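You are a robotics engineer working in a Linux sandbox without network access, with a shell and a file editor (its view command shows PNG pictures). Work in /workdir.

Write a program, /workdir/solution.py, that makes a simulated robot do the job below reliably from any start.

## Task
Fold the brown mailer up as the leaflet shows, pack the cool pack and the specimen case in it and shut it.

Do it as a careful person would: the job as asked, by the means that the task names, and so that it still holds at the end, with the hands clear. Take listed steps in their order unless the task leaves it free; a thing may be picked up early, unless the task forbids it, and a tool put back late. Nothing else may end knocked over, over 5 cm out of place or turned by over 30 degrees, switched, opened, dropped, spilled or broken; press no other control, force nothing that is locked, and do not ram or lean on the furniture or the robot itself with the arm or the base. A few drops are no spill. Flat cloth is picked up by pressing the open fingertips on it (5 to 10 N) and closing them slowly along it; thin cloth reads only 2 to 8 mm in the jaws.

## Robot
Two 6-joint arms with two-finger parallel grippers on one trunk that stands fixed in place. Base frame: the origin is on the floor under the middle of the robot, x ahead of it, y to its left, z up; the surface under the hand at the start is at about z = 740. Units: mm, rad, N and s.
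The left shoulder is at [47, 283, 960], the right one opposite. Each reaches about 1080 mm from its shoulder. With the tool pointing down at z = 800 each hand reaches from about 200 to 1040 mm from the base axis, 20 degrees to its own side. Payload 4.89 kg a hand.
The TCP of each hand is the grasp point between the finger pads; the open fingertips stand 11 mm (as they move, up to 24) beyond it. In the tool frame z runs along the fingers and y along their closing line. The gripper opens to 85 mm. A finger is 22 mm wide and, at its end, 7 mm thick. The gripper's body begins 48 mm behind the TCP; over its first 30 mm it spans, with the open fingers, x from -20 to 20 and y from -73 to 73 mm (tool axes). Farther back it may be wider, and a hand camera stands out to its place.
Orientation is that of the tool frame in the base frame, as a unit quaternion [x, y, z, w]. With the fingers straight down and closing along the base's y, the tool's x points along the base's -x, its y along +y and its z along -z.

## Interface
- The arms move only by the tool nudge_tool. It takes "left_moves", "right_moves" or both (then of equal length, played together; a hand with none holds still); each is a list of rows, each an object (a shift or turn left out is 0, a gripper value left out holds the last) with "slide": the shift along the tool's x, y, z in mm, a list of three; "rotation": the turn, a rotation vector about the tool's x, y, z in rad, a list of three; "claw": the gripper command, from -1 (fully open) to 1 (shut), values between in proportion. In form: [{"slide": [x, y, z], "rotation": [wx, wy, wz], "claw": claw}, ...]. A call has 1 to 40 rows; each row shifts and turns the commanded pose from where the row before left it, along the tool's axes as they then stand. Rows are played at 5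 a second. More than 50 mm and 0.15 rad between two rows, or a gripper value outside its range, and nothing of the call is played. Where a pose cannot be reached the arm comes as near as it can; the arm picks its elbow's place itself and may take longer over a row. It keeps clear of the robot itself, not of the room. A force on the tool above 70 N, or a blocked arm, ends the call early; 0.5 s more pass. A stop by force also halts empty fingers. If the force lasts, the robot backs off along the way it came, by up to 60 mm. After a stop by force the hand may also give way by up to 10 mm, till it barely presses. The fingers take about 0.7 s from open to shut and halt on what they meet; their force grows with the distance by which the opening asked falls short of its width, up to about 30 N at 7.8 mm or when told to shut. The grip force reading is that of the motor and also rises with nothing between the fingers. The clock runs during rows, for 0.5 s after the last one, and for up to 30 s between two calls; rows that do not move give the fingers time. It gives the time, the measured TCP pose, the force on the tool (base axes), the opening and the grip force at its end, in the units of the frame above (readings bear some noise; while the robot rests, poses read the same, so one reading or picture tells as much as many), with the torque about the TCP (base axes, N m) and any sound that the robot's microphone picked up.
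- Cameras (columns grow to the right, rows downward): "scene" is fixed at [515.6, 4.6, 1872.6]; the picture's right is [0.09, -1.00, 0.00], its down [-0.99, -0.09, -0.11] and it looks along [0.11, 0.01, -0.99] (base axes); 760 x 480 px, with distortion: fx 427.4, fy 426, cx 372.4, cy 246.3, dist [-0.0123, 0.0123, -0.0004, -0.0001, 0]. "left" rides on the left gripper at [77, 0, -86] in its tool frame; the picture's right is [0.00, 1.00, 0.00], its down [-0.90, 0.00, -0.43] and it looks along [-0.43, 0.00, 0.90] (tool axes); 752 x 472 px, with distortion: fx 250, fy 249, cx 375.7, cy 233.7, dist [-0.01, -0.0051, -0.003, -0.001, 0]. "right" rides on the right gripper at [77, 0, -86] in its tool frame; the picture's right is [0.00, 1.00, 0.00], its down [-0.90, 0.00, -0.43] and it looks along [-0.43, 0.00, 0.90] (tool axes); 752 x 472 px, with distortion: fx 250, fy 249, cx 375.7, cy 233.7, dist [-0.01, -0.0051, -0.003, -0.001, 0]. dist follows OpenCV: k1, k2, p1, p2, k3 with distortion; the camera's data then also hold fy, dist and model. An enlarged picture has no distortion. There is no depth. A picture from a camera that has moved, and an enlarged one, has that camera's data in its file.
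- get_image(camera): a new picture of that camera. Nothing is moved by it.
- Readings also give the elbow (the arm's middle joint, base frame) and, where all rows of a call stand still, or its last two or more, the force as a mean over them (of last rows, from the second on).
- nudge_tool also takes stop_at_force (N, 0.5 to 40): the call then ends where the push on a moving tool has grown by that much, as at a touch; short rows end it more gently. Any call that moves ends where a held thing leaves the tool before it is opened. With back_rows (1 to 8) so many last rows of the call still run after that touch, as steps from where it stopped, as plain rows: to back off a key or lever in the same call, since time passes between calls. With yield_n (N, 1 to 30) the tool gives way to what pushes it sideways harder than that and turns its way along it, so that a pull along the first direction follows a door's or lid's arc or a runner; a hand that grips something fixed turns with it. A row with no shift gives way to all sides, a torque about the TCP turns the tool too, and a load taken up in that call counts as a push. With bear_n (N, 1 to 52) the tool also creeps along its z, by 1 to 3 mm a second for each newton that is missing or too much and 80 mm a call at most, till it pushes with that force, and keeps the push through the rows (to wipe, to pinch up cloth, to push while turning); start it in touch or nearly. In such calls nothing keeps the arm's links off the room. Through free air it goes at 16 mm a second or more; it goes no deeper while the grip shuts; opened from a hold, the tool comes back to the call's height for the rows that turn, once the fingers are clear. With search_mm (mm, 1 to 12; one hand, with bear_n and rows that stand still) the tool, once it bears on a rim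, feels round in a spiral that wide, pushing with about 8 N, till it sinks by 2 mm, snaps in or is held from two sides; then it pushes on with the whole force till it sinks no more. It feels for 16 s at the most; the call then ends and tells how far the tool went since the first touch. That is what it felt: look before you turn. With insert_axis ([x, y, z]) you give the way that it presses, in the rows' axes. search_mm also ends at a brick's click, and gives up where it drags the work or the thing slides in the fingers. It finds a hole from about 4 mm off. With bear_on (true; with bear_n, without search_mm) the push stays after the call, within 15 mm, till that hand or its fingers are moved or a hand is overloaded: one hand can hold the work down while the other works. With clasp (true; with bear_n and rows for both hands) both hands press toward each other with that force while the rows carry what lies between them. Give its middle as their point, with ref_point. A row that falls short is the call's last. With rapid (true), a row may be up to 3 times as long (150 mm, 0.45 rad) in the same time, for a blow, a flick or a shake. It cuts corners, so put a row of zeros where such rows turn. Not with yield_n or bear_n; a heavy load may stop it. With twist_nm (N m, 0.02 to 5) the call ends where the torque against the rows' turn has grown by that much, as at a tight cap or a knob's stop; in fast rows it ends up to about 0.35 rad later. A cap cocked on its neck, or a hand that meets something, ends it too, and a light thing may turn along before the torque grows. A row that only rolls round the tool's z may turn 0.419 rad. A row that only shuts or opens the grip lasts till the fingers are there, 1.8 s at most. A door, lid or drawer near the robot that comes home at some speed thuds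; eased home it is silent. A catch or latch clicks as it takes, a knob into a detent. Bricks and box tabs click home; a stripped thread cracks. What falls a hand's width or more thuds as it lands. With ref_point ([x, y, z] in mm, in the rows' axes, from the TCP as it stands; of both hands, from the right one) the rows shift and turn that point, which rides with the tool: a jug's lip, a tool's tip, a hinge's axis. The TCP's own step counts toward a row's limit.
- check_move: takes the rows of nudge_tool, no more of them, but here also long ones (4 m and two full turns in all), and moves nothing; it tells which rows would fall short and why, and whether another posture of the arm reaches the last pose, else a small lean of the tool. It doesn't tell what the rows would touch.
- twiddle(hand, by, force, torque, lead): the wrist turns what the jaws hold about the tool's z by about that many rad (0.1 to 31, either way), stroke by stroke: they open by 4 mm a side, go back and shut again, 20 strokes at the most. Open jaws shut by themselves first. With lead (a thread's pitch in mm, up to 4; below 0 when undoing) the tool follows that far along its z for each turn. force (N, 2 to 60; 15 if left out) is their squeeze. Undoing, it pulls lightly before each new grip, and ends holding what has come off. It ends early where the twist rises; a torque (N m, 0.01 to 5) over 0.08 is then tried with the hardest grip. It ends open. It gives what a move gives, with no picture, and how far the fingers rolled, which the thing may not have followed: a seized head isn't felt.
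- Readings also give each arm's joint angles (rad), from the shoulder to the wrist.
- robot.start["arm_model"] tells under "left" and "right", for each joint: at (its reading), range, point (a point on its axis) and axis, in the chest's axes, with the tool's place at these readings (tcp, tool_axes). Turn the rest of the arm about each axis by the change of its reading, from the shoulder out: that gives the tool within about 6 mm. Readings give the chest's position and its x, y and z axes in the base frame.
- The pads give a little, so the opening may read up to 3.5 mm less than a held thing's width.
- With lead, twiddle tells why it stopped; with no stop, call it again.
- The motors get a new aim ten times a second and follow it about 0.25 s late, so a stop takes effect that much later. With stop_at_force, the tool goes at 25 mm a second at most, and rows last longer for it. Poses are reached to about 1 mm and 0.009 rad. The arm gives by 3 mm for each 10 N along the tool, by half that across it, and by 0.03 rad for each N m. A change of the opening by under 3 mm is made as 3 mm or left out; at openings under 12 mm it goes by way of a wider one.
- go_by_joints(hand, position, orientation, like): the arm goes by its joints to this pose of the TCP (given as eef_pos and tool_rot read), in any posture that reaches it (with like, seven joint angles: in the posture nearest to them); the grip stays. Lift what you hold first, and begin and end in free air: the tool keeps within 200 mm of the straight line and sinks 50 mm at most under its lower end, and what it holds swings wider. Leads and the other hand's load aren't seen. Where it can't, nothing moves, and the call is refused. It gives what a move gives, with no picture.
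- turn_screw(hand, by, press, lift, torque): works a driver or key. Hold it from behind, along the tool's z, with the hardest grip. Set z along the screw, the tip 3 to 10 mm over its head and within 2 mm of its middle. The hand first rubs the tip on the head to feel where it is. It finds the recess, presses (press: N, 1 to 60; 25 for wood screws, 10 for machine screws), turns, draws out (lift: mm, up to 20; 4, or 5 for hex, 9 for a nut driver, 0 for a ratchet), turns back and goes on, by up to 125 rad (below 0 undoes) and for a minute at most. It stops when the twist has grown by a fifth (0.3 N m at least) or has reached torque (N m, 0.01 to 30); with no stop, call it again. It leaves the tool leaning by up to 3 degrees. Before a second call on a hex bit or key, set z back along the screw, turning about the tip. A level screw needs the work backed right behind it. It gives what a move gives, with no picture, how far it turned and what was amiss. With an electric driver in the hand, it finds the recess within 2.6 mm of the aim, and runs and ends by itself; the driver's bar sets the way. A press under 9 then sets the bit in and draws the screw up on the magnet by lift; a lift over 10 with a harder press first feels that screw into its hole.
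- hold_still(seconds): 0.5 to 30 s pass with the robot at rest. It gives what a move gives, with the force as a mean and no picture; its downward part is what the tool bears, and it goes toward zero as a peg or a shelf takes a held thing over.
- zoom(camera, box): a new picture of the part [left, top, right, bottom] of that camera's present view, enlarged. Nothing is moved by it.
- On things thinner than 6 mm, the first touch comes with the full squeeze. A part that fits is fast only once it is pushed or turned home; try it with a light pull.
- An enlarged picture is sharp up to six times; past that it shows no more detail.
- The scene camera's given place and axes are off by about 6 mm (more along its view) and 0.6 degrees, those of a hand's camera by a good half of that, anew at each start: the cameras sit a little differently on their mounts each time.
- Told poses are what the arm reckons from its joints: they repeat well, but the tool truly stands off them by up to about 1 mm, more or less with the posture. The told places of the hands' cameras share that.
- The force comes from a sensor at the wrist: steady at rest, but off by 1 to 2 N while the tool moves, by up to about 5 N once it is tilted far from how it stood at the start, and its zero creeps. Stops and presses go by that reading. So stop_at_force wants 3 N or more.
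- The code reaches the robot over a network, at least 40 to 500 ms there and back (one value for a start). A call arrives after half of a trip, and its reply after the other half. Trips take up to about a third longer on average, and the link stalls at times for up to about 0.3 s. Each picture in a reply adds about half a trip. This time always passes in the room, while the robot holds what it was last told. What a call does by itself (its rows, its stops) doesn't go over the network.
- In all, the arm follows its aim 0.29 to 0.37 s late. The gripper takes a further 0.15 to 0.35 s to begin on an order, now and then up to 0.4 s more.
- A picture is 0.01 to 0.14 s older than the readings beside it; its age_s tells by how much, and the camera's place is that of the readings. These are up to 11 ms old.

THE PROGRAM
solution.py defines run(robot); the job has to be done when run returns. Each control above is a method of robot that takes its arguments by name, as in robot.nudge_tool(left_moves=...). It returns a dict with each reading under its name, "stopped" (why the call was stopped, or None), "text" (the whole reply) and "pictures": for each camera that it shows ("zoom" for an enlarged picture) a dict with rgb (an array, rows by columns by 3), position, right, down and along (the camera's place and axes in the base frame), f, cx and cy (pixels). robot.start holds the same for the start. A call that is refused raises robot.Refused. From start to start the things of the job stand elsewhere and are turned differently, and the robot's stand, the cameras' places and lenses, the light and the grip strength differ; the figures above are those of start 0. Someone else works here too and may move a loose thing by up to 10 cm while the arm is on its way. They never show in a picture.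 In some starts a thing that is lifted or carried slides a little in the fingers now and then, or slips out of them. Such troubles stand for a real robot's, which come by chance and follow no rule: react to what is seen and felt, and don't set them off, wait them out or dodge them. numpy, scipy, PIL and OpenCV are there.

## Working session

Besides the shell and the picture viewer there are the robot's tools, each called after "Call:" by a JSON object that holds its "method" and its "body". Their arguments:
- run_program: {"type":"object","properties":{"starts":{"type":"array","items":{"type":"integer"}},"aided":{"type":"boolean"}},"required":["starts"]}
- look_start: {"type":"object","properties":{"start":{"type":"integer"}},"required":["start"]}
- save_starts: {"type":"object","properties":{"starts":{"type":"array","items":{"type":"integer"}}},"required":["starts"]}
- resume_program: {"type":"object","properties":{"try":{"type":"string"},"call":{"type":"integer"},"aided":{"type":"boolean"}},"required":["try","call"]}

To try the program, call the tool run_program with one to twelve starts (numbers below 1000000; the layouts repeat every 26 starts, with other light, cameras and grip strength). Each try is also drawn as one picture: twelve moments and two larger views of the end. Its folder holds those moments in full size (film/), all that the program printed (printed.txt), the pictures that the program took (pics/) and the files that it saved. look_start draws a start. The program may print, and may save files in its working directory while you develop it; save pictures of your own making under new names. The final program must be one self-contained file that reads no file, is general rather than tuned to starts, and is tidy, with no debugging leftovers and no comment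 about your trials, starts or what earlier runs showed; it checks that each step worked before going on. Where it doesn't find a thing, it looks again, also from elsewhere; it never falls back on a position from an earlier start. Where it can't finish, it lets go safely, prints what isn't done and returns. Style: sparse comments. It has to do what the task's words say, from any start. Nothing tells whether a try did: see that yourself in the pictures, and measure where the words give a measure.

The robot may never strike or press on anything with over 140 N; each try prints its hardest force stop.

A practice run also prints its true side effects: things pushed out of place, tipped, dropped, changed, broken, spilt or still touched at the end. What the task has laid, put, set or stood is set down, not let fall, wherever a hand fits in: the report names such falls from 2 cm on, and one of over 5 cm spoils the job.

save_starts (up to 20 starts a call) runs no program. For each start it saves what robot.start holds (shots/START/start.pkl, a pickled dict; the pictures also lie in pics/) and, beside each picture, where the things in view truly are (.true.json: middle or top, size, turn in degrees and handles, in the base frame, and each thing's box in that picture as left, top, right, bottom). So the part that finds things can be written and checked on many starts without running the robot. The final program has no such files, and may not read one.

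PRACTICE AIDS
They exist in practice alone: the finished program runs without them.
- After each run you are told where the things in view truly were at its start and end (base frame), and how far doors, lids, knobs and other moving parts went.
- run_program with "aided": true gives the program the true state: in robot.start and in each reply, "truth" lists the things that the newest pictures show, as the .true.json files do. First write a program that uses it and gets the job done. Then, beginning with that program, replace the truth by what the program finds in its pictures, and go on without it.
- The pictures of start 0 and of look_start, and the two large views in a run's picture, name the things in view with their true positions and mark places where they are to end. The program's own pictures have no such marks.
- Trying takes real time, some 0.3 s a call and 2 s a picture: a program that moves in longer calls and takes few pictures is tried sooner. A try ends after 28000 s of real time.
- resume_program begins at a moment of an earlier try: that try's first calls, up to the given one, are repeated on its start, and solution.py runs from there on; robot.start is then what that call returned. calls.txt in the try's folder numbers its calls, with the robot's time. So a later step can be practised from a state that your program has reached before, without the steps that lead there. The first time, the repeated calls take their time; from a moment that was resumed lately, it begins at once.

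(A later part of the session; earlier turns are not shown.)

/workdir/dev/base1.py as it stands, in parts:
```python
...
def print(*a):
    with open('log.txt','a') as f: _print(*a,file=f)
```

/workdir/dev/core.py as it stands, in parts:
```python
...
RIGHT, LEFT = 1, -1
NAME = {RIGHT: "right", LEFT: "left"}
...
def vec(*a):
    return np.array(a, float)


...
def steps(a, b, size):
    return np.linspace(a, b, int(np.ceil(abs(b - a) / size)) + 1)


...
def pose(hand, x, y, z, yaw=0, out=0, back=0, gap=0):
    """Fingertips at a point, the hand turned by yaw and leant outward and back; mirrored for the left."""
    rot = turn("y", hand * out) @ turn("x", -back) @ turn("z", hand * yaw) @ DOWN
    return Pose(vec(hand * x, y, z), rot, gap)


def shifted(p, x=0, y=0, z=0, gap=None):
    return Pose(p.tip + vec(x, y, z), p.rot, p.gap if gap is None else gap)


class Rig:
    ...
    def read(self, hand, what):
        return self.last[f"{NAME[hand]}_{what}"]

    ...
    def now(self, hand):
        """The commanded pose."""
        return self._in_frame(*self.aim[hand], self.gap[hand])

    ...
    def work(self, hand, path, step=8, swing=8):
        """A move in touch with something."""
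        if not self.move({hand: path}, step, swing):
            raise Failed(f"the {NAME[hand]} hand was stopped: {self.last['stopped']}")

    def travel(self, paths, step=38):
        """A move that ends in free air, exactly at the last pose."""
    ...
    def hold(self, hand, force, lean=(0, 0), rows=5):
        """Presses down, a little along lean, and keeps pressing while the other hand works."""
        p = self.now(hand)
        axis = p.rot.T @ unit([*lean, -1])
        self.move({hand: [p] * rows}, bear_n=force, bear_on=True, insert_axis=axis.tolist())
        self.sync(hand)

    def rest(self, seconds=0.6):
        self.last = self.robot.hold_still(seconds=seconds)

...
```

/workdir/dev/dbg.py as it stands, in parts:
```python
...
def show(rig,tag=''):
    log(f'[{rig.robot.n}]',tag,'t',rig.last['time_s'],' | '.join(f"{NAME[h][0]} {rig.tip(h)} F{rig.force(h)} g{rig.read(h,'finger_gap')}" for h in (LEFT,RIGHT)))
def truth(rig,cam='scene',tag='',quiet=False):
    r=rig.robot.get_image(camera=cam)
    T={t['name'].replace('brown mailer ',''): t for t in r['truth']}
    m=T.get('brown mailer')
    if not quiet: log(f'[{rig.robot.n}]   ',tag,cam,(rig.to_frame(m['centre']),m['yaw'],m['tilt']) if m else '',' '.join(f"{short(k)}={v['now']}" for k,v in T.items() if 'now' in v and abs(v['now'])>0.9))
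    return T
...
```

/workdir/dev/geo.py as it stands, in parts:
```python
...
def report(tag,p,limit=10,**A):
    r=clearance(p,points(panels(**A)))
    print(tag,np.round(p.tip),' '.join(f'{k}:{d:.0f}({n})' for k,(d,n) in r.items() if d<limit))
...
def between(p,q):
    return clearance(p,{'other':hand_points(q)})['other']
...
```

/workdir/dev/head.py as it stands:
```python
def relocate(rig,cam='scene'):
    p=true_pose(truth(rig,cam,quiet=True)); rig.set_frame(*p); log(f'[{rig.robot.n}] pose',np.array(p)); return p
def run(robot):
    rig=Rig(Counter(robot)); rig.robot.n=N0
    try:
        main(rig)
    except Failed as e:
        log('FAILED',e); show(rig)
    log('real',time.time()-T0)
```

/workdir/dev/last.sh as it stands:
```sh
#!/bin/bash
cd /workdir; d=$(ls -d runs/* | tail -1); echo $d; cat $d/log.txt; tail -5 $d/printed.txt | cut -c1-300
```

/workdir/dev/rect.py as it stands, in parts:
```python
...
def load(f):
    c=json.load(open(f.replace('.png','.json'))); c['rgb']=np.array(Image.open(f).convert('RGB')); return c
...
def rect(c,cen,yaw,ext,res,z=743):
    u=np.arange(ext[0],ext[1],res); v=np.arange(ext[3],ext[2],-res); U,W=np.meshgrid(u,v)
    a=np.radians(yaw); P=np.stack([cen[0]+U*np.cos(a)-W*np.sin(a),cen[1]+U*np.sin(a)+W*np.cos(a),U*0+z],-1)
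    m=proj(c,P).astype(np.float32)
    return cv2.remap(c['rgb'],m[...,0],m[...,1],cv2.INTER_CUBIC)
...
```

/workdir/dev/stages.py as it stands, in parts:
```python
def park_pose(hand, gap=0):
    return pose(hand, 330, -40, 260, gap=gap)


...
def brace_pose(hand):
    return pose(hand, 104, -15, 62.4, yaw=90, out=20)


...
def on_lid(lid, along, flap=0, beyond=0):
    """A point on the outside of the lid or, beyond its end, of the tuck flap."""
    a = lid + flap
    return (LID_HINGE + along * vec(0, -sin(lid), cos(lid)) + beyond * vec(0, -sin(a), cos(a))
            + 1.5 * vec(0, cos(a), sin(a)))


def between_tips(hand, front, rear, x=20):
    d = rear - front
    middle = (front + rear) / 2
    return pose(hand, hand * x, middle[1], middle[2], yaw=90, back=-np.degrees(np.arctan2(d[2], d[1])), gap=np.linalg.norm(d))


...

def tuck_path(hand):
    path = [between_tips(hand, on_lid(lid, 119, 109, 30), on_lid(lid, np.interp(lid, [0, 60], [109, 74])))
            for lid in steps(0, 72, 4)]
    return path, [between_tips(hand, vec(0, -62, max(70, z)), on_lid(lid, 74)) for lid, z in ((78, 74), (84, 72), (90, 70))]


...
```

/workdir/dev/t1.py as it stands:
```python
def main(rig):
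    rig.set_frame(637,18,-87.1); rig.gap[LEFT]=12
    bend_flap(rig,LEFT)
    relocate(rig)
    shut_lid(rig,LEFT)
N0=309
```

```bash
cd /workdir/dev; cat geo.py rect.py sheet.py; ./last.sh | sed -E 's/ (r|l)(wt|iw|ow|fe|be)=[-0-9.]+//g'; ls ../runs/037*/ ../runs/037*/pics
```

```text
"""dev: crude clearance check of hand poses against the mailer's panels"""
import numpy as np, cv2
exec(open('/workdir/dev/core.py').read())
def rot_about(axis,point,a):
    T=np.eye(4); R=turn(axis,a); T[:3,:3]=R; T[:3,3]=np.array(point)-R@np.array(point,float); return T
def panels(**A):
    g=lambda k:A.get(k,0)
    P={}
    fw=rot_about('x',(0,-61.5,1.5),-g('fw')); bw=rot_about('x',(0,61.5,1.5),g('bw'))
    lid=bw@rot_about('x',(0,123,1.5),g('lid')); flap=lid@rot_about('x',(0,242,1.5),g('flap'))
    rect=lambda x0,x1,y0,y1:[(x0,y0),(x1,y0),(x1,y1),(x0,y1)]
    P['fw']=(fw,rect(-95,95,-122,-61.5)); P['bw']=(bw,rect(-95,95,61.5,123)); P['lid']=(lid,rect(-87,87,123,242))
    P['flap']=(flap,[(-83,242),(83,242),(83,278),(77,292),(63,298),(-63,298),(-77,292),(-83,278)])
    for s,n in((1,'r'),(-1,'l')):
        m=lambda pts:[(s*x,y) for x,y in pts]
        ow=rot_about('y',(s*98,0,1.5),-s*g(n+'ow')); wt=ow@rot_about('y',(s*159,0,1.5),-s*g(n+'wt')); iw=wt@rot_about('y',(s*166,0,1.5),-s*g(n+'iw'))
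        P[n+'ow']=(ow,m(rect(98,159,-62,62))); P[n+'iw']=(iw,m(rect(166,225,-58,58)))
        ear=[(95,66),(152,66),(152,104),(127,117),(95,120)]
        P[n+'fe']=(fw@rot_about('y',(s*95,0,1.5),-s*g(n+'fe')),m([(x,-y) for x,y in ear]))
        P[n+'be']=(bw@rot_about('y',(s*95,0,1.5),-s*g(n+'be')),m(ear))
        P[n+'lw']=(lid@rot_about('y',(s*87,0,1.5),-s*g(n+'lw')),m([(87,125),(100,128),(115,141),(128,158),(139,178),(139,218),(87,235)]))
    return P
def points(P,step=3):
    out={}
    for k,(T,poly) in P.items():
        poly=np.array(poly,np.float32); lo,hi=poly.min(0),poly.max(0)
        g=[(x,y) for x in np.arange(lo[0],hi[0],step) for y in np.arange(lo[1],hi[1],step) if cv2.pointPolygonTest(poly,(float(x),float(y)),False)>=0]
        for a,b in zip(poly,np.roll(poly,1,0)): g+= [a+t*(b-a) for t in np.linspace(0,1,int(np.linalg.norm(b-a)/2)+2)]
        g=np.c_[np.array(g),np.full(len(g),1.5),np.ones(len(g))]
        out[k]=(g@T.T)[:,:3]
    return out
def hand_boxes(gap):
    # in tip frame: z<=0 behind the tips
    L=tip_length(gap); B={}
    for s,n in((1,'+'),(-1,'-')):
        iv=lambda a,b:sorted((s*a,s*b))
        B['pad'+n]=[(-11,11),iv(gap/2,gap/2+7),(-37.5,0)]
        for i,z in enumerate((24,32,40,48)):
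            B[f'flare{n}{i}']=[(-11,11),iv(gap/2+2,gap/2+7+(z-18)*24/33),(-z-8,-z)]
        wide=62+gap/85*11
        for i,z in enumerate((56,64,72)):
            B[f'link{n}{i}']=[(-19,19),iv(max(0,gap/2-(z-56)*1.2),gap/2+31+(wide-gap/2-31)*(z-48)/36),(-z-8,-z)]
        B['knuckle'+n]=[(-19,19),iv(0,wide),(-78-L,-80)]
    B['palm']=[(-20,20),(-40,40),(-78-L,-48-L)]
    B['body']=[(-38,38),(-43,43),(-150-L,-78-L)]
    B['wrist']=[(-48,48),(-48,48),(-300-L,-150-L)]
    B['cam']=[(30,98),(-22,22),(-115-L,-74-L)]
    return B
def clearance(p,pts):
    res={}
    B=hand_boxes(p.gap)
    for k,q in pts.items():
        loc=(q-p.tip)@p.rot
        for n,b in B.items():
            b=np.array(b,float); d=np.maximum(b[:,0]-loc,loc-b[:,1])
            dist=(np.linalg.norm(np.maximum(d,0),axis=1)+np.minimum(d.max(1),0)).min()-1.5
            if k not in res or dist<res[k][0]: res[k]=(dist,n)
    low=min(((np.array(c)@p.rot.T+p.tip)[2],n) for n,b in B.items() for c in [(x,y,z) for x in b[0] for y in b[1] for z in b[2]])
    res['table']=low
    return res
def report(tag,p,limit=10,**A):
    r=clearance(p,points(panels(**A)))
    print(tag,np.round(p.tip),' '.join(f'{k}:{d:.0f}({n})' for k,(d,n) in r.items() if d<limit))
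def hand_points(p):
    out=[]
    for n,b in hand_boxes(p.gap).items():
        g=np.array(np.meshgrid(*[np.linspace(a,c,int((c-a)/10)+2) for a,c in b])).reshape(3,-1).T
        out.append(g@p.rot.T+p.tip)
    return np.vstack(out)
def between(p,q):
    return clearance(p,{'other':hand_points(q)})['other']
def draw(name,poses,states,views=((0,2),(1,2),(0,1)),scale=1.0,span=((-250,250),(-250,250),(-10,330))):
    rows=[]
    for ps,A in zip(poses,states):
        row=[]
        for i,j in views:
            W,H=int((span[i][1]-span[i][0])*scale),int(340*scale)
            im=np.full((H,W,3),255,np.uint8); j0=span[j][0] if j==2 else -170
            px=lambda q:np.c_[(q[:,i]-span[i][0])*scale,H-(q[:,j]-j0)*scale].round().astype(np.int32)
            for k,(T,poly) in panels(**A).items():
                q=(np.c_[np.array(poly,float),np.full(len(poly),1.5),np.ones(len(poly))]@T.T)[:,:3]
                cv2.polylines(im,[px(q)],True,(30,90,160),1,cv2.LINE_AA)
            for p,col in zip(ps,((200,0,0),(0,140,0))):
                for n,b in hand_boxes(p.gap).items():
                    c=np.array([(x,y,z) for x in b[0] for y in b[1] for z in b[2]])@p.rot.T+p.tip
                    cv2.polylines(im,[cv2.convexHull(px(c))],True,col,1,cv2.LINE_AA)
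            cv2.rectangle(im,(0,0),(W-1,H-1),(200,200,200)); row.append(im)
        rows.append(np.hstack(row))
    cv2.imwrite(name,np.vstack(rows))
import json, numpy as np, cv2
from PIL import Image
def load(f):
    c=json.load(open(f.replace('.png','.json'))); c['rgb']=np.array(Image.open(f).convert('RGB')); return c
def proj(c,P):
    d=P-np.array(c['position']); z=d@np.array(c['along']); x=d@np.array(c['right'])/z; y=d@np.array(c['down'])/z
    k1,k2,p1,p2,k3=c.get('dist',[0]*5); r2=x*x+y*y; g=1+k1*r2+k2*r2*r2+k3*r2**3
    xd=x*g+2*p1*x*y+p2*(r2+2*x*x); yd=y*g+p1*(r2+2*y*y)+2*p2*x*y
    return np.stack([c['f']*xd+c['cx'],c.get('fy',c['f'])*yd+c['cy']],-1)
def rect(c,cen,yaw,ext,res,z=743):
    u=np.arange(ext[0],ext[1],res); v=np.arange(ext[3],ext[2],-res); U,W=np.meshgrid(u,v)
    a=np.radians(yaw); P=np.stack([cen[0]+U*np.cos(a)-W*np.sin(a),cen[1]+U*np.sin(a)+W*np.cos(a),U*0+z],-1)
    m=proj(c,P).astype(np.float32)
    return cv2.remap(c['rgb'],m[...,0],m[...,1],cv2.INTER_CUBIC)
def grid(im,ext,res,step=20):
    im=im.copy()
    for x in range(int(np.ceil(ext[0]/step)*step),int(ext[1]),step):
        X=int(round((x-ext[0])/res)); im[::4,X]=(0,0,255); cv2.putText(im,str(x),(X+1,10),0,0.35,(255,0,0))
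    for y in range(int(np.ceil(ext[2]/step)*step)+step,int(ext[3]),step):
        Y=int(round((ext[3]-y)/res)); im[Y,::4]=(0,0,255); cv2.putText(im,str(y),(1,Y-1),0,0.35,(255,0,0))
    return im
if __name__=='__main__':
    ext=(-240,240,-140,320)
    c=load('../runs/002_start0/pics/006_zoom.png')
    Image.fromarray(grid(rect(c,(743.2,31),-95.8,ext,0.4),ext,0.4)).save('/tmp/a.png')
import sys
from PIL import Image
out=sys.argv[1]; cols=int(sys.argv[2]); sc=float(sys.argv[3]); fs=sys.argv[4:]
w,h=int(760*sc),int(480*sc)
W=Image.new('RGB',(w*cols,h*((len(fs)+cols-1)//cols)))
for k,f in enumerate(fs): W.paste(Image.open(f).convert('RGB').resize((w,h),Image.LANCZOS),((k%cols)*w,(k//cols)*h))
W.save(out)
runs/037_start0
[312] 88 t 528.3 l [ 19.4  48.1 185.3] F[-2.3 -2.9  2.3] g5.7 | r [103.5 -16.1  60.9] F[ 0.6 -4.2 35. ] g0.0
[313]     left (array([0., 0., 1.]), -87.0, 0) tf=80.8 rlw=93.9 lid=2.8 llw=94.6 fw=89.5 bw=89.4
[0.634, 1.023, 0.0, 1.642, 4.196, 2.251, -1.546]
[316]     scene (array([0., 0., 1.]), -87.0, 0) rlw=93.9 tf=43.6 fw=89.5 lid=1.0 bw=89.9 llw=94.5
[317] pose [637.  18. -87.]
[318] wrapped t 538.4 l [ 19.8  47.4 177.4] F[-0.4 -1.4 10.5] g30.8 | r [103.7 -16.   60.9] F[ 0.5 -3.7 34.4] g0.0
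[319]     left (array([0., 0., 1.]), -87.0, 0) tf=97.8 rlw=93.9 lid=7.8 fw=89.5 llw=94.5 bw=90.5
[320] tuck t 540.9 l [ 19.7  12.4 159. ] F[-0.8 -2.6  8.2] g35.3 | r [103.7 -16.   60.9] F[ 0.6 -3.6 34.6] g0.0
[321]     left (array([0., 0., 1.]), -87.0, 0) rlw=93.9 tf=102.4 lid=27.2 llw=94.5 fw=89.5 bw=90.9
[322] tuck t 543.5 l [ 19.7 -26.1 105.3] F[-1.4 -6.2  3. ] g47.1 | r [103.7 -15.9  60.9] F[ 0.6 -3.7 34.8] g0.0
[323]     left (array([0.1, 1. , 1. ]), -87.0, 0) rlw=93.9 tf=90.9 lid=66.9 fw=89.5 llw=94.5 bw=87.7
[324] tuck t 545.0 l [ 19.6 -34.7  81.8] F[ -2.  -11.9   8.7] g47.9 | r [103.7 -15.9  60.9] F[ 0.6 -2.8 34. ] g0.0
[325]     left (array([0.1, 1. , 1. ]), -87.0, 0) rlw=93.9 tf=70.7 lid=84.3 fw=91.3 llw=94.5 bw=85.4
[326] tuck t 547.9 l [ 19.7 -37.   70.4] F[0.3 1.7 5.7] g50.2 | r [103.6 -15.8  60.9] F[ 0.8 -3.2 34.8] g0.0
[327]     left (array([0.1, 1. , 1. ]), -87.0, 0) lid=86.2 rlw=93.9 tf=51.4 fw=90.8 bw=91.3 llw=94.5
[328] closed t 549.7 l [ 19.4 -40.6  68.2] F[-0.3  4.7  6.4] g0.0 | r [103.7 -15.8  60.8] F[ 0.6 -3.1 34.3] g0.0
[329]     left (array([0.1, 1. , 1. ]), -87.0, 0) rlw=93.9 lid=86.6 tf=47.2 fw=91.1 bw=91.3 llw=94.5
[331] pressed t 557.9 l [ 19.5 -40.7  66.7] F[-2.1  1.1 15.1] g0.0 | r [103.6 -15.9  60.7] F[ 0.7 -2.9 34.4] g0.0
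[332]     left (array([0.1, 1. , 1. ]), -87.0, 0) rlw=93.9 lid=87.3 tf=34.5 fw=91.3 bw=91.3 llw=94.5
   # 333 nudge_tool ['stopped in row 4 (left hand): the held thing left the tool; the commanded pose is now the measured one']
[335]     left (array([0.1, 1. , 1. ]), -87.0, 0) rlw=93.9 lid=80.4 tf=44.5 fw=90.8 llw=94.5 bw=91.3
[338]     scene (array([0.1, 1. , 1. ]), -87.0, 0) llw=94.5 rlw=93.9 tf=44.7 lid=54.6 fw=90.7
[340]     scene (array([0.1, 1. , 1. ]), -87.0, 0) llw=94.5 rlw=93.9 tf=44.7 lid=54.6 fw=90.7
real 504.9947066307068
../runs/037_start0/:
calls.txt
film
film.png
log.txt
pics
printed.txt
solution.py

../runs/037_start0/pics:
366_left.json
366_left.png
371_left.json
371_left.png
374_scene.json
374_scene.png
375_scene.json
375_scene.png
377_left.json
377_left.png
379_left.json
379_left.png
381_left.json
381_left.png
383_left.json
383_left.png
385_left.json
385_left.png
387_left.json
387_left.png
390_left.json
390_left.png
393_left.json
393_left.png
397_scene.json
397_scene.png
399_scene.json
399_scene.png
```

```bash
cd /workdir; python3 -c "
import json
d=json.load(open('shots/0/pics/000_scene.true.json'))
for t in d['things']: print(t)
" | cut -c1-420; ls; ls runs
```

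```text
{'name': 'brown mailer', 'centre': [743.0, 31.0, 741.0], 'size': [196.0, 123.0, 3.0], 'yaw': -96.0, 'tilt': 0, 'foot_top_z': [740.0, 743.0], 'box': [334, 180, 415, 239]}
{'name': 'cool pack', 'centre': [784.0, 419.0, 749.0], 'size': [100.0, 52.0, 18.0], 'yaw': -119.0, 'tilt': 0, 'foot_top_z': [740.0, 758.0], 'box': [212, 163, 254, 199]}
{'name': 'brown mailer inside', 'top': [747.0, 31.0, 743.0], 'size': [152.0, 96.0], 'yaw': -96.0}
{'name': 'specimen case', 'centre': [597.0, -372.0, 749.0], 'size': [88.0, 44.0, 18.0], 'yaw': -109.0, 'tilt': 0, 'foot_top_z': [740.0, 758.0], 'box': [504, 263, 534, 291]}
{'name': 'brown mailer right inner wall', 'centre': [723.0, -164.0, 741.0], 'handles': [[720.0, -186.0, 741.0]], 'moves': 'turns', 'axis': [-0.99, 0.1, 0.0], 'pivot': [726.0, -134.0, 741.0], 'now': 0.0, 'shut_open': [90.0, 0.0], 'box': [431, 200, 461, 245]}
{'name': 'brown mailer right wall top', 'centre': [726.0, -131.0, 741.0], 'moves': 'turns', 'axis': [-0.99, 0.1, 0.0], 'pivot': [726.0, -127.0, 741.0], 'now': 0.0, 'shut_open': [90.0, 0.0], 'box': [429, 200, 440, 242]}
{'name': 'brown mailer right outer wall', 'centre': [730.0, -97.0, 741.0], 'moves': 'turns', 'axis': [-0.99, 0.1, 0.0], 'pivot': [733.0, -67.0, 741.0], 'now': 0.0, 'shut_open': [90.0, 0.0], 'box': [407, 194, 437, 244]}
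{'name': 'brown mailer right front ear', 'centre': [640.0, -81.0, 741.0], 'handles': [[642.0, -104.0, 741.0]], 'moves': 'turns', 'axis': [-0.99, 0.1, 0.0], 'pivot': [641.0, -54.0, 741.0], 'now': -0.0, 'shut_open': [90.0, 0.0], 'box': [402, 240, 426, 261]}
{'name': 'brown mailer right back ear', 'centre': [820.0, -100.0, 741.0], 'handles': [[814.0, -122.0, 741.0]], 'moves': 'turns', 'axis': [-0.99, 0.1, 0.0], 'pivot': [825.0, -73.0, 741.0], 'now': 0.0, 'shut_open': [90.0, 0.0], 'box': [414, 173, 437, 197]}
{'name': 'brown mailer left front ear', 'centre': [665.0, 162.0, 741.0], 'handles': [[672.0, 184.0, 741.0]], 'moves': 'turns', 'axis': [0.99, -0.1, 0.0], 'pivot': [660.0, 135.0, 741.0], 'now': -0.0, 'shut_open': [90.0, 0.0], 'box': [311, 222, 335, 246]}
{'name': 'brown mailer right lid wing', 'centre': [914.0, -97.0, 741.0], 'handles': [[925.0, -120.0, 741.0]], 'moves': 'turns', 'axis': [-0.99, 0.1, 0.0], 'pivot': [914.0, -74.0, 741.0], 'now': 0.0, 'shut_open': [90.0, 0.0], 'box': [415, 133, 440, 171]}
{'name': 'brown mailer left inner wall', 'centre': [763.0, 226.0, 741.0], 'handles': [[766.0, 248.0, 741.0]], 'moves': 'turns', 'axis': [0.99, -0.1, 0.0], 'pivot': [760.0, 196.0, 741.0], 'now': 0.0, 'shut_open': [90.0, 0.0], 'box': [288, 173, 318, 219]}
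{'name': 'brown mailer left wall top', 'centre': [760.0, 193.0, 741.0], 'moves': 'turns', 'axis': [0.99, -0.1, 0.0], 'pivot': [759.0, 189.0, 741.0], 'now': 0.0, 'shut_open': [90.0, 0.0], 'box': [310, 177, 321, 219]}
{'name': 'brown mailer front wall', 'centre': [652.0, 40.0, 741.0], 'moves': 'turns', 'axis': [0.1, 0.99, 0.0], 'pivot': [682.0, 37.0, 741.0], 'now': 0.0, 'shut_open': [90.0, 0.0], 'box': [331, 225, 406, 260]}
{'name': 'brown mailer left outer wall', 'centre': [756.0, 159.0, 741.0], 'moves': 'turns', 'axis': [0.99, -0.1, 0.0], 'pivot': [753.0, 129.0, 741.0], 'now': 0.0, 'shut_open': [90.0, 0.0], 'box': [312, 176, 343, 225]}
{'name': 'brown mailer back wall', 'centre': [835.0, 21.0, 741.0], 'moves': 'turns', 'axis': [-0.1, -0.99, 0.0], 'pivot': [804.0, 25.0, 741.0], 'now': -0.0, 'shut_open': [90.0, 0.0], 'box': [345, 159, 418, 194]}
dev
pics
runs
shots
solution.py
start0
002_start0
003_start0
004_start0
005_start0
006_start0
007_start0
008_start0
009_start0
010_start0
011_start0
012_start0
013_start0
014_start0
015_start0
016_start0
017_start0
018_start0
019_start0
020_start0
021_start0
022_start0
023_start0
024_start0
025_start0
026_start0
027_start0
028_start0
029_start0
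030_start0
031_start0
032_start0
033_start0
034_start0
035_start0
036_start0
037_start0
```

```bash
cd /workdir; python3 -c "
import json,glob
seen={}
for f in glob.glob('shots/*/pics/*.true.json'):
    for t in json.load(open(f))['things']:
        if 'shut_open' in t: seen[t['name']]=(t['shut_open'],t.get('handles') is not None)
        else: seen.setdefault(t['name'],list(t.keys()))
for k,v in seen.items(): print(k,v)
"; cd runs/037_start0; python3 ../../dev/sheet.py /tmp/s.png 3 0.65 pics/377_left.png pics/379_left.png pics/381_left.png pics/383_left.png pics/385_left.png pics/393_left.png; ls film
```

```text
brown mailer ['name', 'centre', 'size', 'yaw', 'tilt', 'foot_top_z', 'box']
cool pack ['name', 'centre', 'size', 'yaw', 'tilt', 'foot_top_z', 'box']
brown mailer inside ['name', 'top', 'size', 'yaw']
specimen case ['name', 'centre', 'size', 'yaw', 'tilt', 'foot_top_z', 'box']
brown mailer right inner wall ([90.0, 0.0], True)
brown mailer left front ear ([90.0, 0.0], True)
brown mailer right wall top ([90.0, 0.0], False)
brown mailer right back ear ([90.0, 0.0], True)
brown mailer right outer wall ([90.0, 0.0], False)
brown mailer right lid wing ([90.0, 0.0], True)
brown mailer front wall ([90.0, 0.0], False)
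brown mailer left wall top ([90.0, 0.0], False)
brown mailer left inner wall ([90.0, 0.0], True)
brown mailer left outer wall ([90.0, 0.0], False)
brown mailer right front ear ([90.0, 0.0], True)
brown mailer back wall ([90.0, 0.0], False)
brown mailer tuck flap ([90.0, 0.0], True)
brown mailer lid ([90.0, 0.0], False)
brown mailer left lid wing ([90.0, 0.0], True)
brown mailer left back ear ([90.0, 0.0], True)
00_401s.png
01_424s.png
02_447s.png
03_472s.png
04_497s.png
05_524s.png
06_534s.png
07_534s.png
08_564s.png
09_565s.png
10_581s.png
11_581s.png
```

View /tmp/s.png

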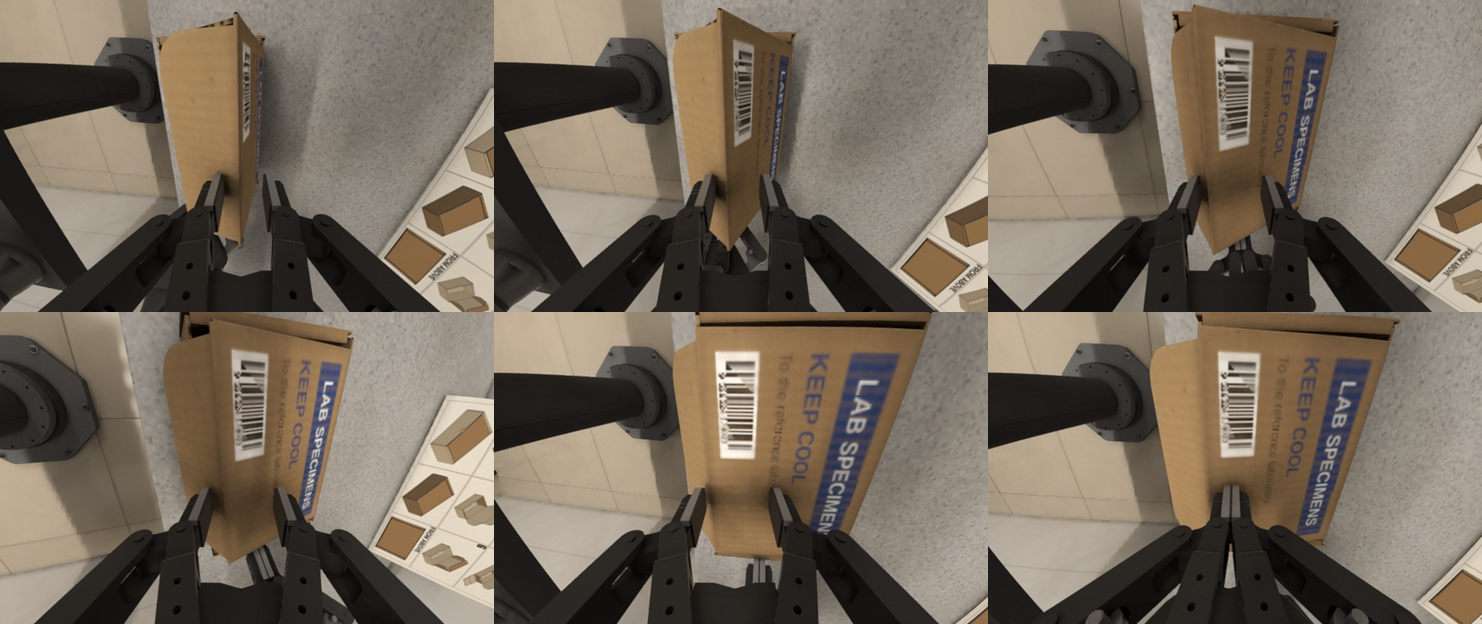

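```bash
cd /workdir/dev; python3 - <<'E'
import re
s=open('stages.py').read()
i=s.index('def tuck_path')
s=s[:i]+'''def tuck_pose(hand, lid, flap=124):
    return between_tips(hand, on_lid(lid, 119, flap, 40), on_lid(lid, np.interp(lid, [0, 60], [98, 62])))


def shut_lid(rig, hand):
    first = tuck_pose(hand, 0)
    rig.travel({hand: [shifted(first, z=75)]})
    rig.work(hand, [shifted(first, z=40), first], step=8)
    show(rig,'wrapped'); truth(rig,NAME[hand])
    for a,b in ((4,24),(28,48),(52,60),(62,66)):
        rig.work(hand, [tuck_pose(hand, lid) for lid in steps(a, b, 4)], step=8)
        show(rig,'tuck'); truth(rig,NAME[hand])
    rig.work(hand, [between_tips(hand, vec(0, y, 73), on_lid(lid, 62)) for lid, y in ((71, -48), (76, -58), (82, -64))], step=5)
    show(rig,'let go'); truth(rig,NAME[hand])
    rig.work(hand, [pose(hand, hand * 20, -30, 80, yaw=90, gap=40), pose(hand, hand * 20, -42, 78, yaw=90)], step=6)
    show(rig,'over'); truth(rig,NAME[hand])
    rig.work(hand, [pose(hand, hand * 20, -42, 65, yaw=90)], step=4)
    show(rig,'closed'); truth(rig,NAME[hand])
    rig.hold(hand, 15)
    rig.rest(6)
    show(rig,'pressed'); truth(rig,NAME[hand])
    rig.travel({hand: [shifted(rig.now(hand), z=12)]}, step=3)
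    truth(rig,NAME[hand])
    rig.travel({h: [shifted(rig.now(h), h * 20, z=80), park_pose(h)] for h in NAME})
    truth(rig)
    rig.rest(15)
    truth(rig)
'''
open('stages.py','w').write(s)
E
python3 - <<'E'
exec(open('/workdir/dev/geo.py').read()); exec(open('/workdir/dev/stages.py').read())
B=dict(fw=90,bw=90,row=90,low=90,rwt=90,lwt=90,riw=90,liw=90,rfe=90,lfe=90,rbe=90,lbe=90,rlw=94,llw=94)
for L in (0,20,40,60,66):
    p=tuck_pose(LEFT,L); print(round(p.gap),np.degrees(np.arcsin(p.rot[1,2])).round(),np.round(on_lid(L,119,124,40)),between(p,brace_pose(RIGHT)),end=' '); report(L,p,**B,lid=L,flap=124)
for lid,y in ((71, -48), (76, -58), (82, -64)):
    p=between_tips(LEFT, vec(0, y, 73), on_lid(lid, 62)); print(round(p.gap),end=' '); report(lid,p,**B,lid=lid,flap=100)
E
./mk.sh core.py dbg.py stages.py head.py t1.py
```

```text
36 0.0 [  0.  28. 161.] (np.float64(61.96159909351942), 'body') 0 [ 20.  46. 161.] lid:0(pad+) flap:-0(pad-)
37 2.0 [  0.  -3. 143.] (np.float64(58.93112256552216), 'body') 20 [ 20.  15. 144.] lid:1(pad+) flap:-0(pad-)
43 6.0 [  0. -27. 116.] (np.float64(55.433328365613065), 'body') 40 [ 20.  -6. 118.] lid:1(pad+) flap:-0(pad-)
50 15.0 [  0. -40.  82.] (np.float64(44.44580446239457), 'body') 60 [ 20. -15.  89.] lid:1(pad+) flap:-0(pad-)
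50 21.0 [  0. -41.  72.] (np.float64(43.690168174681304), 'body') 66 [ 20. -18.  81.] lid:1(pad+) flap:-0(pad-)
53 71 [ 20. -22.  79.] lid:1(pad+) flap:-5(pad-)
61 76 [ 20. -28.  76.] fw:9(pad-) lid:1(pad+) flap:1(pad-)
65 82 [ 20. -32.  73.] fw:10(pad-) lid:0(pad+) flap:6(pad-)
```

Call:
{"method": "resume_program", "body": {"try": "036", "call": 309, "aided": true}}

```text
refused: try: one of 026_start0, 027_start0, 028_start0, 029_start0, 030_start0, 031_start0, 032_start0, 033_start0, 034_start0, 035_start0, 036_start0, 037_start0
```

Call:
{"method": "resume_program", "body": {"try": "036_start0", "call": 309, "aided": true}}

```text
start 0: the program ran to its end; ended at 583 s after 37 calls; force stops 0; side effects: none; picture: runs/038_start0/film.png
truly, at the start (base frame, mm): brown mailer middle [743.0, 31.0, 741.0], turned -96.0 degrees; cool pack middle [784.0, 419.0, 749.0], turned -119.0 degrees; brown mailer inside top [747.0, 31.0, 743.0], turned -96.0 degrees; specimen case middle [597.0, -372.0, 749.0], turned -109.0 degrees; brown mailer right inner wall middle [723.0, -164.0, 741.0], turned to 0.0 degrees (shut 90.0, open 0.0); brown mailer right wall top middle [726.0, -131.0, 741.0], turned to 0.0 degrees (shut 90.0, open 0.0); brown mailer right outer wall middle [730.0, -97.0, 741.0], turned to 0.0 degrees (shut 90.0, open 0.0); brown mailer right front ear middle [640.0, -81.0, 741.0], turned to -0.0 degrees (shut 90.0, open 0.0); brown mailer right back ear middle [820.0, -100.0, 741.0], turned to 0.0 degrees (shut 90.0, open 0.0); brown mailer left front ear middle [665.0, 162.0, 741.0], turned to -0.0 degrees (shut 90.0, open 0.0); brown mailer right lid wing middle [914.0, -97.0, 741.0], turned to 0.0 degrees (shut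 90.0, open 0.0); brown mailer left inner wall middle [763.0, 226.0, 741.0], turned to 0.0 degrees (shut 90.0, open 0.0); brown mailer left wall top middle [760.0, 193.0, 741.0], turned to 0.0 degrees (shut 90.0, open 0.0); brown mailer front wall middle [652.0, 40.0, 741.0], turned to 0.0 degrees (shut 90.0, open 0.0); brown mailer left outer wall middle [756.0, 159.0, 741.0], turned to 0.0 degrees (shut 90.0, open 0.0); brown mailer back wall middle [835.0, 21.0, 741.0], turned to -0.0 degrees (shut 90.0, open 0.0)
truly, at the end (base frame, mm): brown mailer left wall top middle [633.0, 113.0, 803.0], turned to 86.9 degrees (shut 90.0, open 0.0); brown mailer right wall top middle [642.0, -77.0, 802.0], turned to 93.8 degrees (shut 90.0, open 0.0); brown mailer left outer wall middle [633.0, 116.0, 772.0], turned to 89.6 degrees (shut 90.0, open 0.0); brown mailer right outer wall middle [642.0, -81.0, 772.0], turned to 89.6 degrees (shut 90.0, open 0.0); brown mailer left front ear middle [599.0, 111.0, 771.0], turned to 89.5 degrees (shut 90.0, open 0.0); brown mailer left inner wall middle [633.0, 109.0, 773.0], turned to 92.5 degrees (shut 90.0, open 0.0); brown mailer left lid wing middle [634.0, 103.0, 778.0], turned to 94.5 degrees (shut 90.0, open 0.0); brown mailer right inner wall middle [642.0, -73.0, 772.0], turned to 85.5 degrees (shut 90.0, open 0.0); brown mailer right lid wing middle [642.0, -68.0, 778.0], turned to 93.9 degrees (shut 90.0, open 0.0); brown mailer lid middle [639.0, 18.0, 800.0], turned to 91.5 degrees (shut 90.0, open 0.0); brown mailer front wall middle [576.0, 15.0, 772.0], turned to 89.4 degrees (shut 90.0, open 0.0); brown mailer tuck flap middle [579.0, 15.0, 771.0], turned to 88.1 degrees (shut 90.0, open 0.0); brown mailer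 back wall middle [699.0, 21.0, 772.0], turned to 90.7 degrees (shut 90.0, open 0.0)
truly, parts that move: brown mailer right inner wall turns from 90 (shut) to 0 (open) degrees: 0 at the start, 0 to 85.5 on the way, 85.5 at the end; brown mailer right wall top turns from 90 (shut) to 0 (open) degrees: 0 at the start, 0 to 93.8 on the way, 93.8 at the end; brown mailer right outer wall turns from 90 (shut) to 0 (open) degrees: 0 at the start, 0 to 89.9 on the way, 89.6 at the end; brown mailer right front ear turns from 90 (shut) to 0 (open) degrees: -0 at the start, -0 to 89.6 on the way, 89.6 at the end; brown mailer right back ear turns from 90 (shut) to 0 (open) degrees: 0 at the start, 0 to 89.6 on the way, 89.6 at the end; brown mailer left front ear turns from 90 (shut) to 0 (open) degrees: -0 at the start, -0 to 89.5 on the way, 89.5 at the end; brown mailer right lid wing turns from 90 (shut) to 0 (open) degrees: 0 at the start, 0 to 93.9 on the way, 93.9 at the end; brown mailer left inner wall turns from 90 (shut) to 0 (open) degrees: 0 at the start, 0 to 92.5 on the way, 92.5 at the end
```

```bash
cd /workdir/dev; ./last.sh | sed -E 's/ (r|l)(wt|iw|ow|fe|be)=[-0-9.]+//g'
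```

```text
runs/038_start0
[312] 88 t 528.4 l [ 19.1  48.  185.3] F[-2.3 -2.8  2.6] g5.7 | r [103.2 -16.   60.9] F[ 0.4 -4.  34.8] g0.0
[313]     left (array([0., 0., 1.]), -87.0, 0) tf=80.2 rlw=93.9 lid=3.1 llw=94.6 fw=89.5 bw=89.4
[0.634, 1.021, 0.0, 1.646, 4.196, 2.25, -1.546]
[316]     scene (array([0., 0., 1.]), -87.0, 0) rlw=93.9 tf=43.0 fw=89.5 lid=1.0 bw=89.9 llw=94.5
[317] pose [637.3  18.  -87.4]
[319] wrapped t 538.4 l [ 20.2  45.3 163.6] F[ 0.2 -1.6  5.5] g36.5 | r [103.5 -15.6  60.9] F[ 0.8 -4.1 35.1] g0.0
[320]     left (array([-0. , -0.3,  1. ]), -87.0, 0) tf=126.3 rlw=93.9 lid=5.9 llw=94.5 fw=89.5 bw=90.5
[321] tuck t 540.3 l [ 19.5  10.9 142.2] F[1.1 1.2 4.7] g37.6 | r [103.4 -15.7  60.9] F[ 0.9 -4.2 34.7] g0.0
[322]     left (array([-0. , -0.3,  1. ]), -87.0, 0) tf=123.2 rlw=93.9 lid=20.4 llw=94.5 fw=89.5 bw=91.3
[323] tuck t 542.8 l [ 19.2 -11.3 109.3] F[ 0.1 -1.4  5. ] g47.1 | r [103.4 -15.5  60.9] F[ 0.7 -4.1 34.8] g0.0
[324]     left (array([-0. , -0.3,  1. ]), -87.0, 0) tf=121.8 rlw=93.9 lid=43.3 fw=89.5 llw=94.5 bw=91.3
[325] tuck t 544.1 l [ 19.7 -15.7  92. ] F[ 0.7 -2.5  5.6] g51.7 | r [103.5 -15.5  60.9] F[ 0.5 -3.8 34.9] g0.0
[326]     left (array([-0. , -0.3,  1. ]), -87.0, 0) tf=123.0 rlw=93.9 lid=54.6 fw=89.5 llw=94.5 bw=91.2
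[327] tuck t 545.3 l [ 19.6 -17.8  82.8] F[ 0.4 -2.   4.3] g51.7 | r [103.5 -15.5  60.9] F[ 0.8 -4.  34.9] g0.0
[328]     left (array([-0. , -0.3,  1. ]), -87.0, 0) tf=123.6 rlw=93.9 lid=61.2 fw=89.5 llw=94.5 bw=91.3
[329] let go t 547.0 l [ 19.  -31.1  75.5] F[0.7 1.9 2.4] g65.7 | r [103.5 -15.5  60.9] F[ 1.  -4.3 35.7] g0.0
[330]     left (array([-0. , -0.3,  1. ]), -87.0, 0) lid=77.8 rlw=93.9 tf=99.3 fw=89.4 bw=91.3 llw=94.5
   # 331 nudge_tool ['stopped in row 5 (left hand): the held thing left the tool; the commanded pose is now the measured one']
[332] over t 550.3 l [ 19.7 -41.7  77.5] F[-0.5  0.3 -0.4] g0.0 | r [103.5 -15.4  60.8] F[ 0.6 -3.7 34.9] g0.0
[333]     left (array([0. , 0.7, 1. ]), -87.0, 0) rlw=93.9 tf=95.0 lid=83.6 fw=89.4 llw=94.5 bw=89.8
[334] closed t 551.8 l [ 19.4 -42.   65.3] F[ 0.5 -0.4  1.3] g0.0 | r [103.5 -15.4  60.8] F[ 0.7 -3.4 35.2] g0.0
[335]     left (array([0. , 0.7, 1. ]), -87.0, 0) rlw=93.9 lid=89.2 tf=90.4 fw=89.4 bw=90.4 llw=94.5
[337] pressed t 560.1 l [ 19.7 -41.9  60.2] F[-2.3 -4.4 14.1] g0.0 | r [103.6 -15.5  60.6] F[ 0.8 -2.1 34.4] g0.0
[338]     left (array([0. , 0.7, 1. ]), -87.0, 0) lid=91.5 rlw=93.9 tf=88.0 fw=89.4 bw=90.7 llw=94.5
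[341]     left (array([0. , 0.7, 1. ]), -87.0, 0) rlw=93.9 lid=91.5 fw=89.4 tf=88.1 bw=90.7 llw=94.5
[344]     scene (array([0. , 0.7, 1. ]), -87.0, 0) llw=94.5 rlw=93.9 lid=91.5 fw=89.4 tf=88.1 bw=90.7
[346]     scene (array([0. , 0.7, 1. ]), -87.0, 0) llw=94.5 rlw=93.9 lid=91.5 fw=89.4 tf=88.1 bw=90.7
real 205.62194657325745
```

View /workdir/runs/038_start0/film.png

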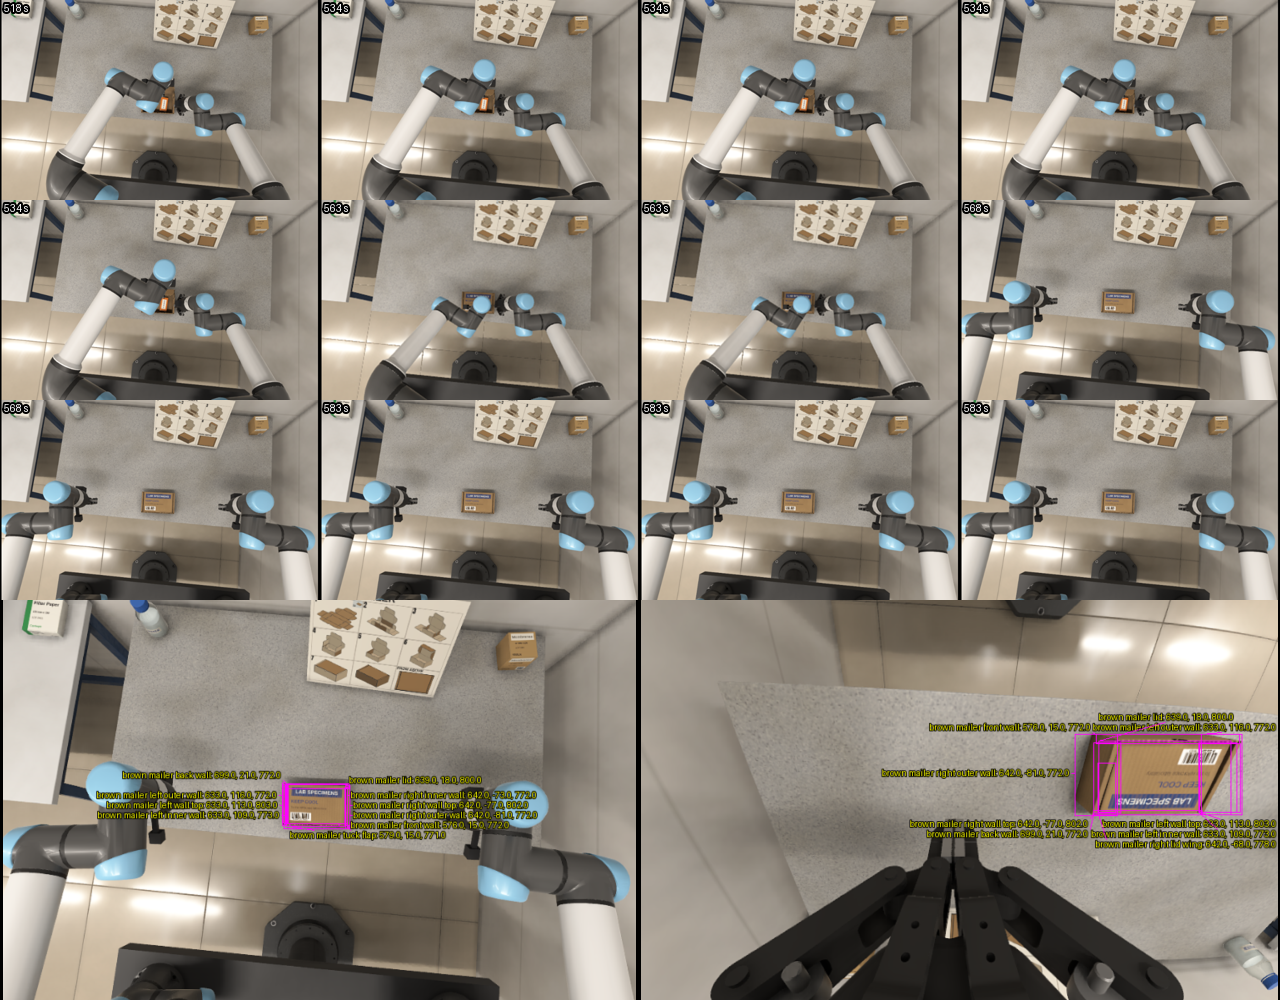

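```bash
cd /workdir/dev; cat > lay.py <<'E'
from rect import *
import json
ims=[]
for n in range(20):
    c=load(f'../shots/{n}/pics/000_scene.png')
    T={t['name']:t for t in json.load(open(f'../shots/{n}/pics/000_scene.true.json'))['things']}
    m=T['brown mailer']
    print(n,m['centre'],m['yaw'],[(T[k]['centre'][:2],T[k]['yaw']) if k in T else None for k in('cool pack','specimen case')],np.round(c['position']))
    ext=(-800,800,380,1330)
    im=rect(c,(0,0),-90,ext,4.2,740)
    for x in range(400,1300,100):
        Y=int((ext[3]-x)/4.2); im[Y,::6]=(255,0,0)
    for y in range(-600,700,200):
        X=int((y-ext[0])/4.2); im[::6,X]=(255,0,0)
    cv2.putText(im,str(n),(3,14),0,0.5,(255,255,0),2)
    ims.append(im)
Image.fromarray(np.vstack([np.hstack(ims[i:i+4]) for i in range(0,20,4)])).save('/tmp/a.png')
E
python3 lay.py
```

```text
0 [743.0, 31.0, 741.0] -96.0 [([784.0, 419.0], -119.0), ([597.0, -372.0], -109.0)] [ 516.    5. 1873.]
1 [755.0, -152.0, 741.0] -82.0 [([678.0, 265.0], -48.0), ([848.0, -451.0], 129.0)] [ 495.   56. 1797.]
2 [646.0, -74.0, 741.0] -97.0 [([779.0, 266.0], -133.0), ([857.0, -325.0], 19.0)] [ 521. -127. 1746.]
3 [731.0, 100.0, 741.0] -122.0 [([624.0, 386.0], -21.0), ([721.0, -169.0], -55.0)] [ 390.   41. 1758.]
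4 [642.0, 21.0, 741.0] -110.0 [([803.0, 251.0], 126.0), ([757.0, -357.0], 49.0)] [ 534.  134. 1742.]
5 [774.0, -14.0, 741.0] -167.0 [([739.0, 275.0], -42.0), ([817.0, -422.0], 47.0)] [ 503.  560. 1520.]
6 [814.0, -95.0, 741.0] 152.0 [([770.0, 295.0], 41.0), ([861.0, -498.0], 49.0)] [ 318.   17. 1994.]
7 [698.0, -195.0, 741.0] 115.0 [([745.0, 175.0], -68.0), ([626.0, -496.0], 85.0)] [ 514.  -70. 1823.]
8 [787.0, 37.0, 741.0] 16.0 [([789.0, 413.0], 41.0), ([823.0, -297.0], 20.0)] [ 568. -184. 1766.]
9 [824.0, 46.0, 741.0] 137.0 [([763.0, 299.0], 179.0), ([865.0, -287.0], 14.0)] [ 615.   18. 1771.]
10 [656.0, 47.0, 741.0] -54.0 [([765.0, 372.0], -121.0), ([634.0, -235.0], -120.0)] [ 502.  378. 1744.]
11 [768.0, 20.0, 741.0] 87.0 [([805.0, 382.0], 36.0), ([616.0, -274.0], 56.0)] [ 345.  257. 2108.]
12 [768.0, 9.0, 741.0] 102.0 [([720.0, 485.0], 40.0), ([813.0, -314.0], -56.0)] [ 583.  234. 1827.]
13 [724.0, 113.0, 741.0] -141.0 [([735.0, 380.0], 16.0), ([664.0, -262.0], 123.0)] [ 585.  209. 1794.]
14 [673.0, 175.0, 741.0] 153.0 [([840.0, 448.0], -73.0), ([777.0, -227.0], -118.0)] [ 591.  161. 1795.]
15 [787.0, -191.0, 741.0] -14.0 [([725.0, 203.0], -24.0), ([712.0, -389.0], 166.0)] [ 508.  -68. 1774.]
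16 [716.0, -39.0, 741.0] -63.0 [([616.0, 333.0], -48.0), ([726.0, -484.0], -103.0)] [ 537.  -84. 1889.]
17 [702.0, 129.0, 741.0] -113.0 [([615.0, 495.0], -76.0), ([691.0, -221.0], 58.0)] [ 394. -574. 1419.]
18 [721.0, 37.0, 741.0] -118.0 [([700.0, 385.0], 19.0), ([814.0, -377.0], -41.0)] [ 645.   27. 1861.]
19 [760.0, 24.0, 741.0] -156.0 [([725.0, 294.0], 66.0), ([740.0, -354.0], -55.0)] [ 650.  -54. 1798.]
```

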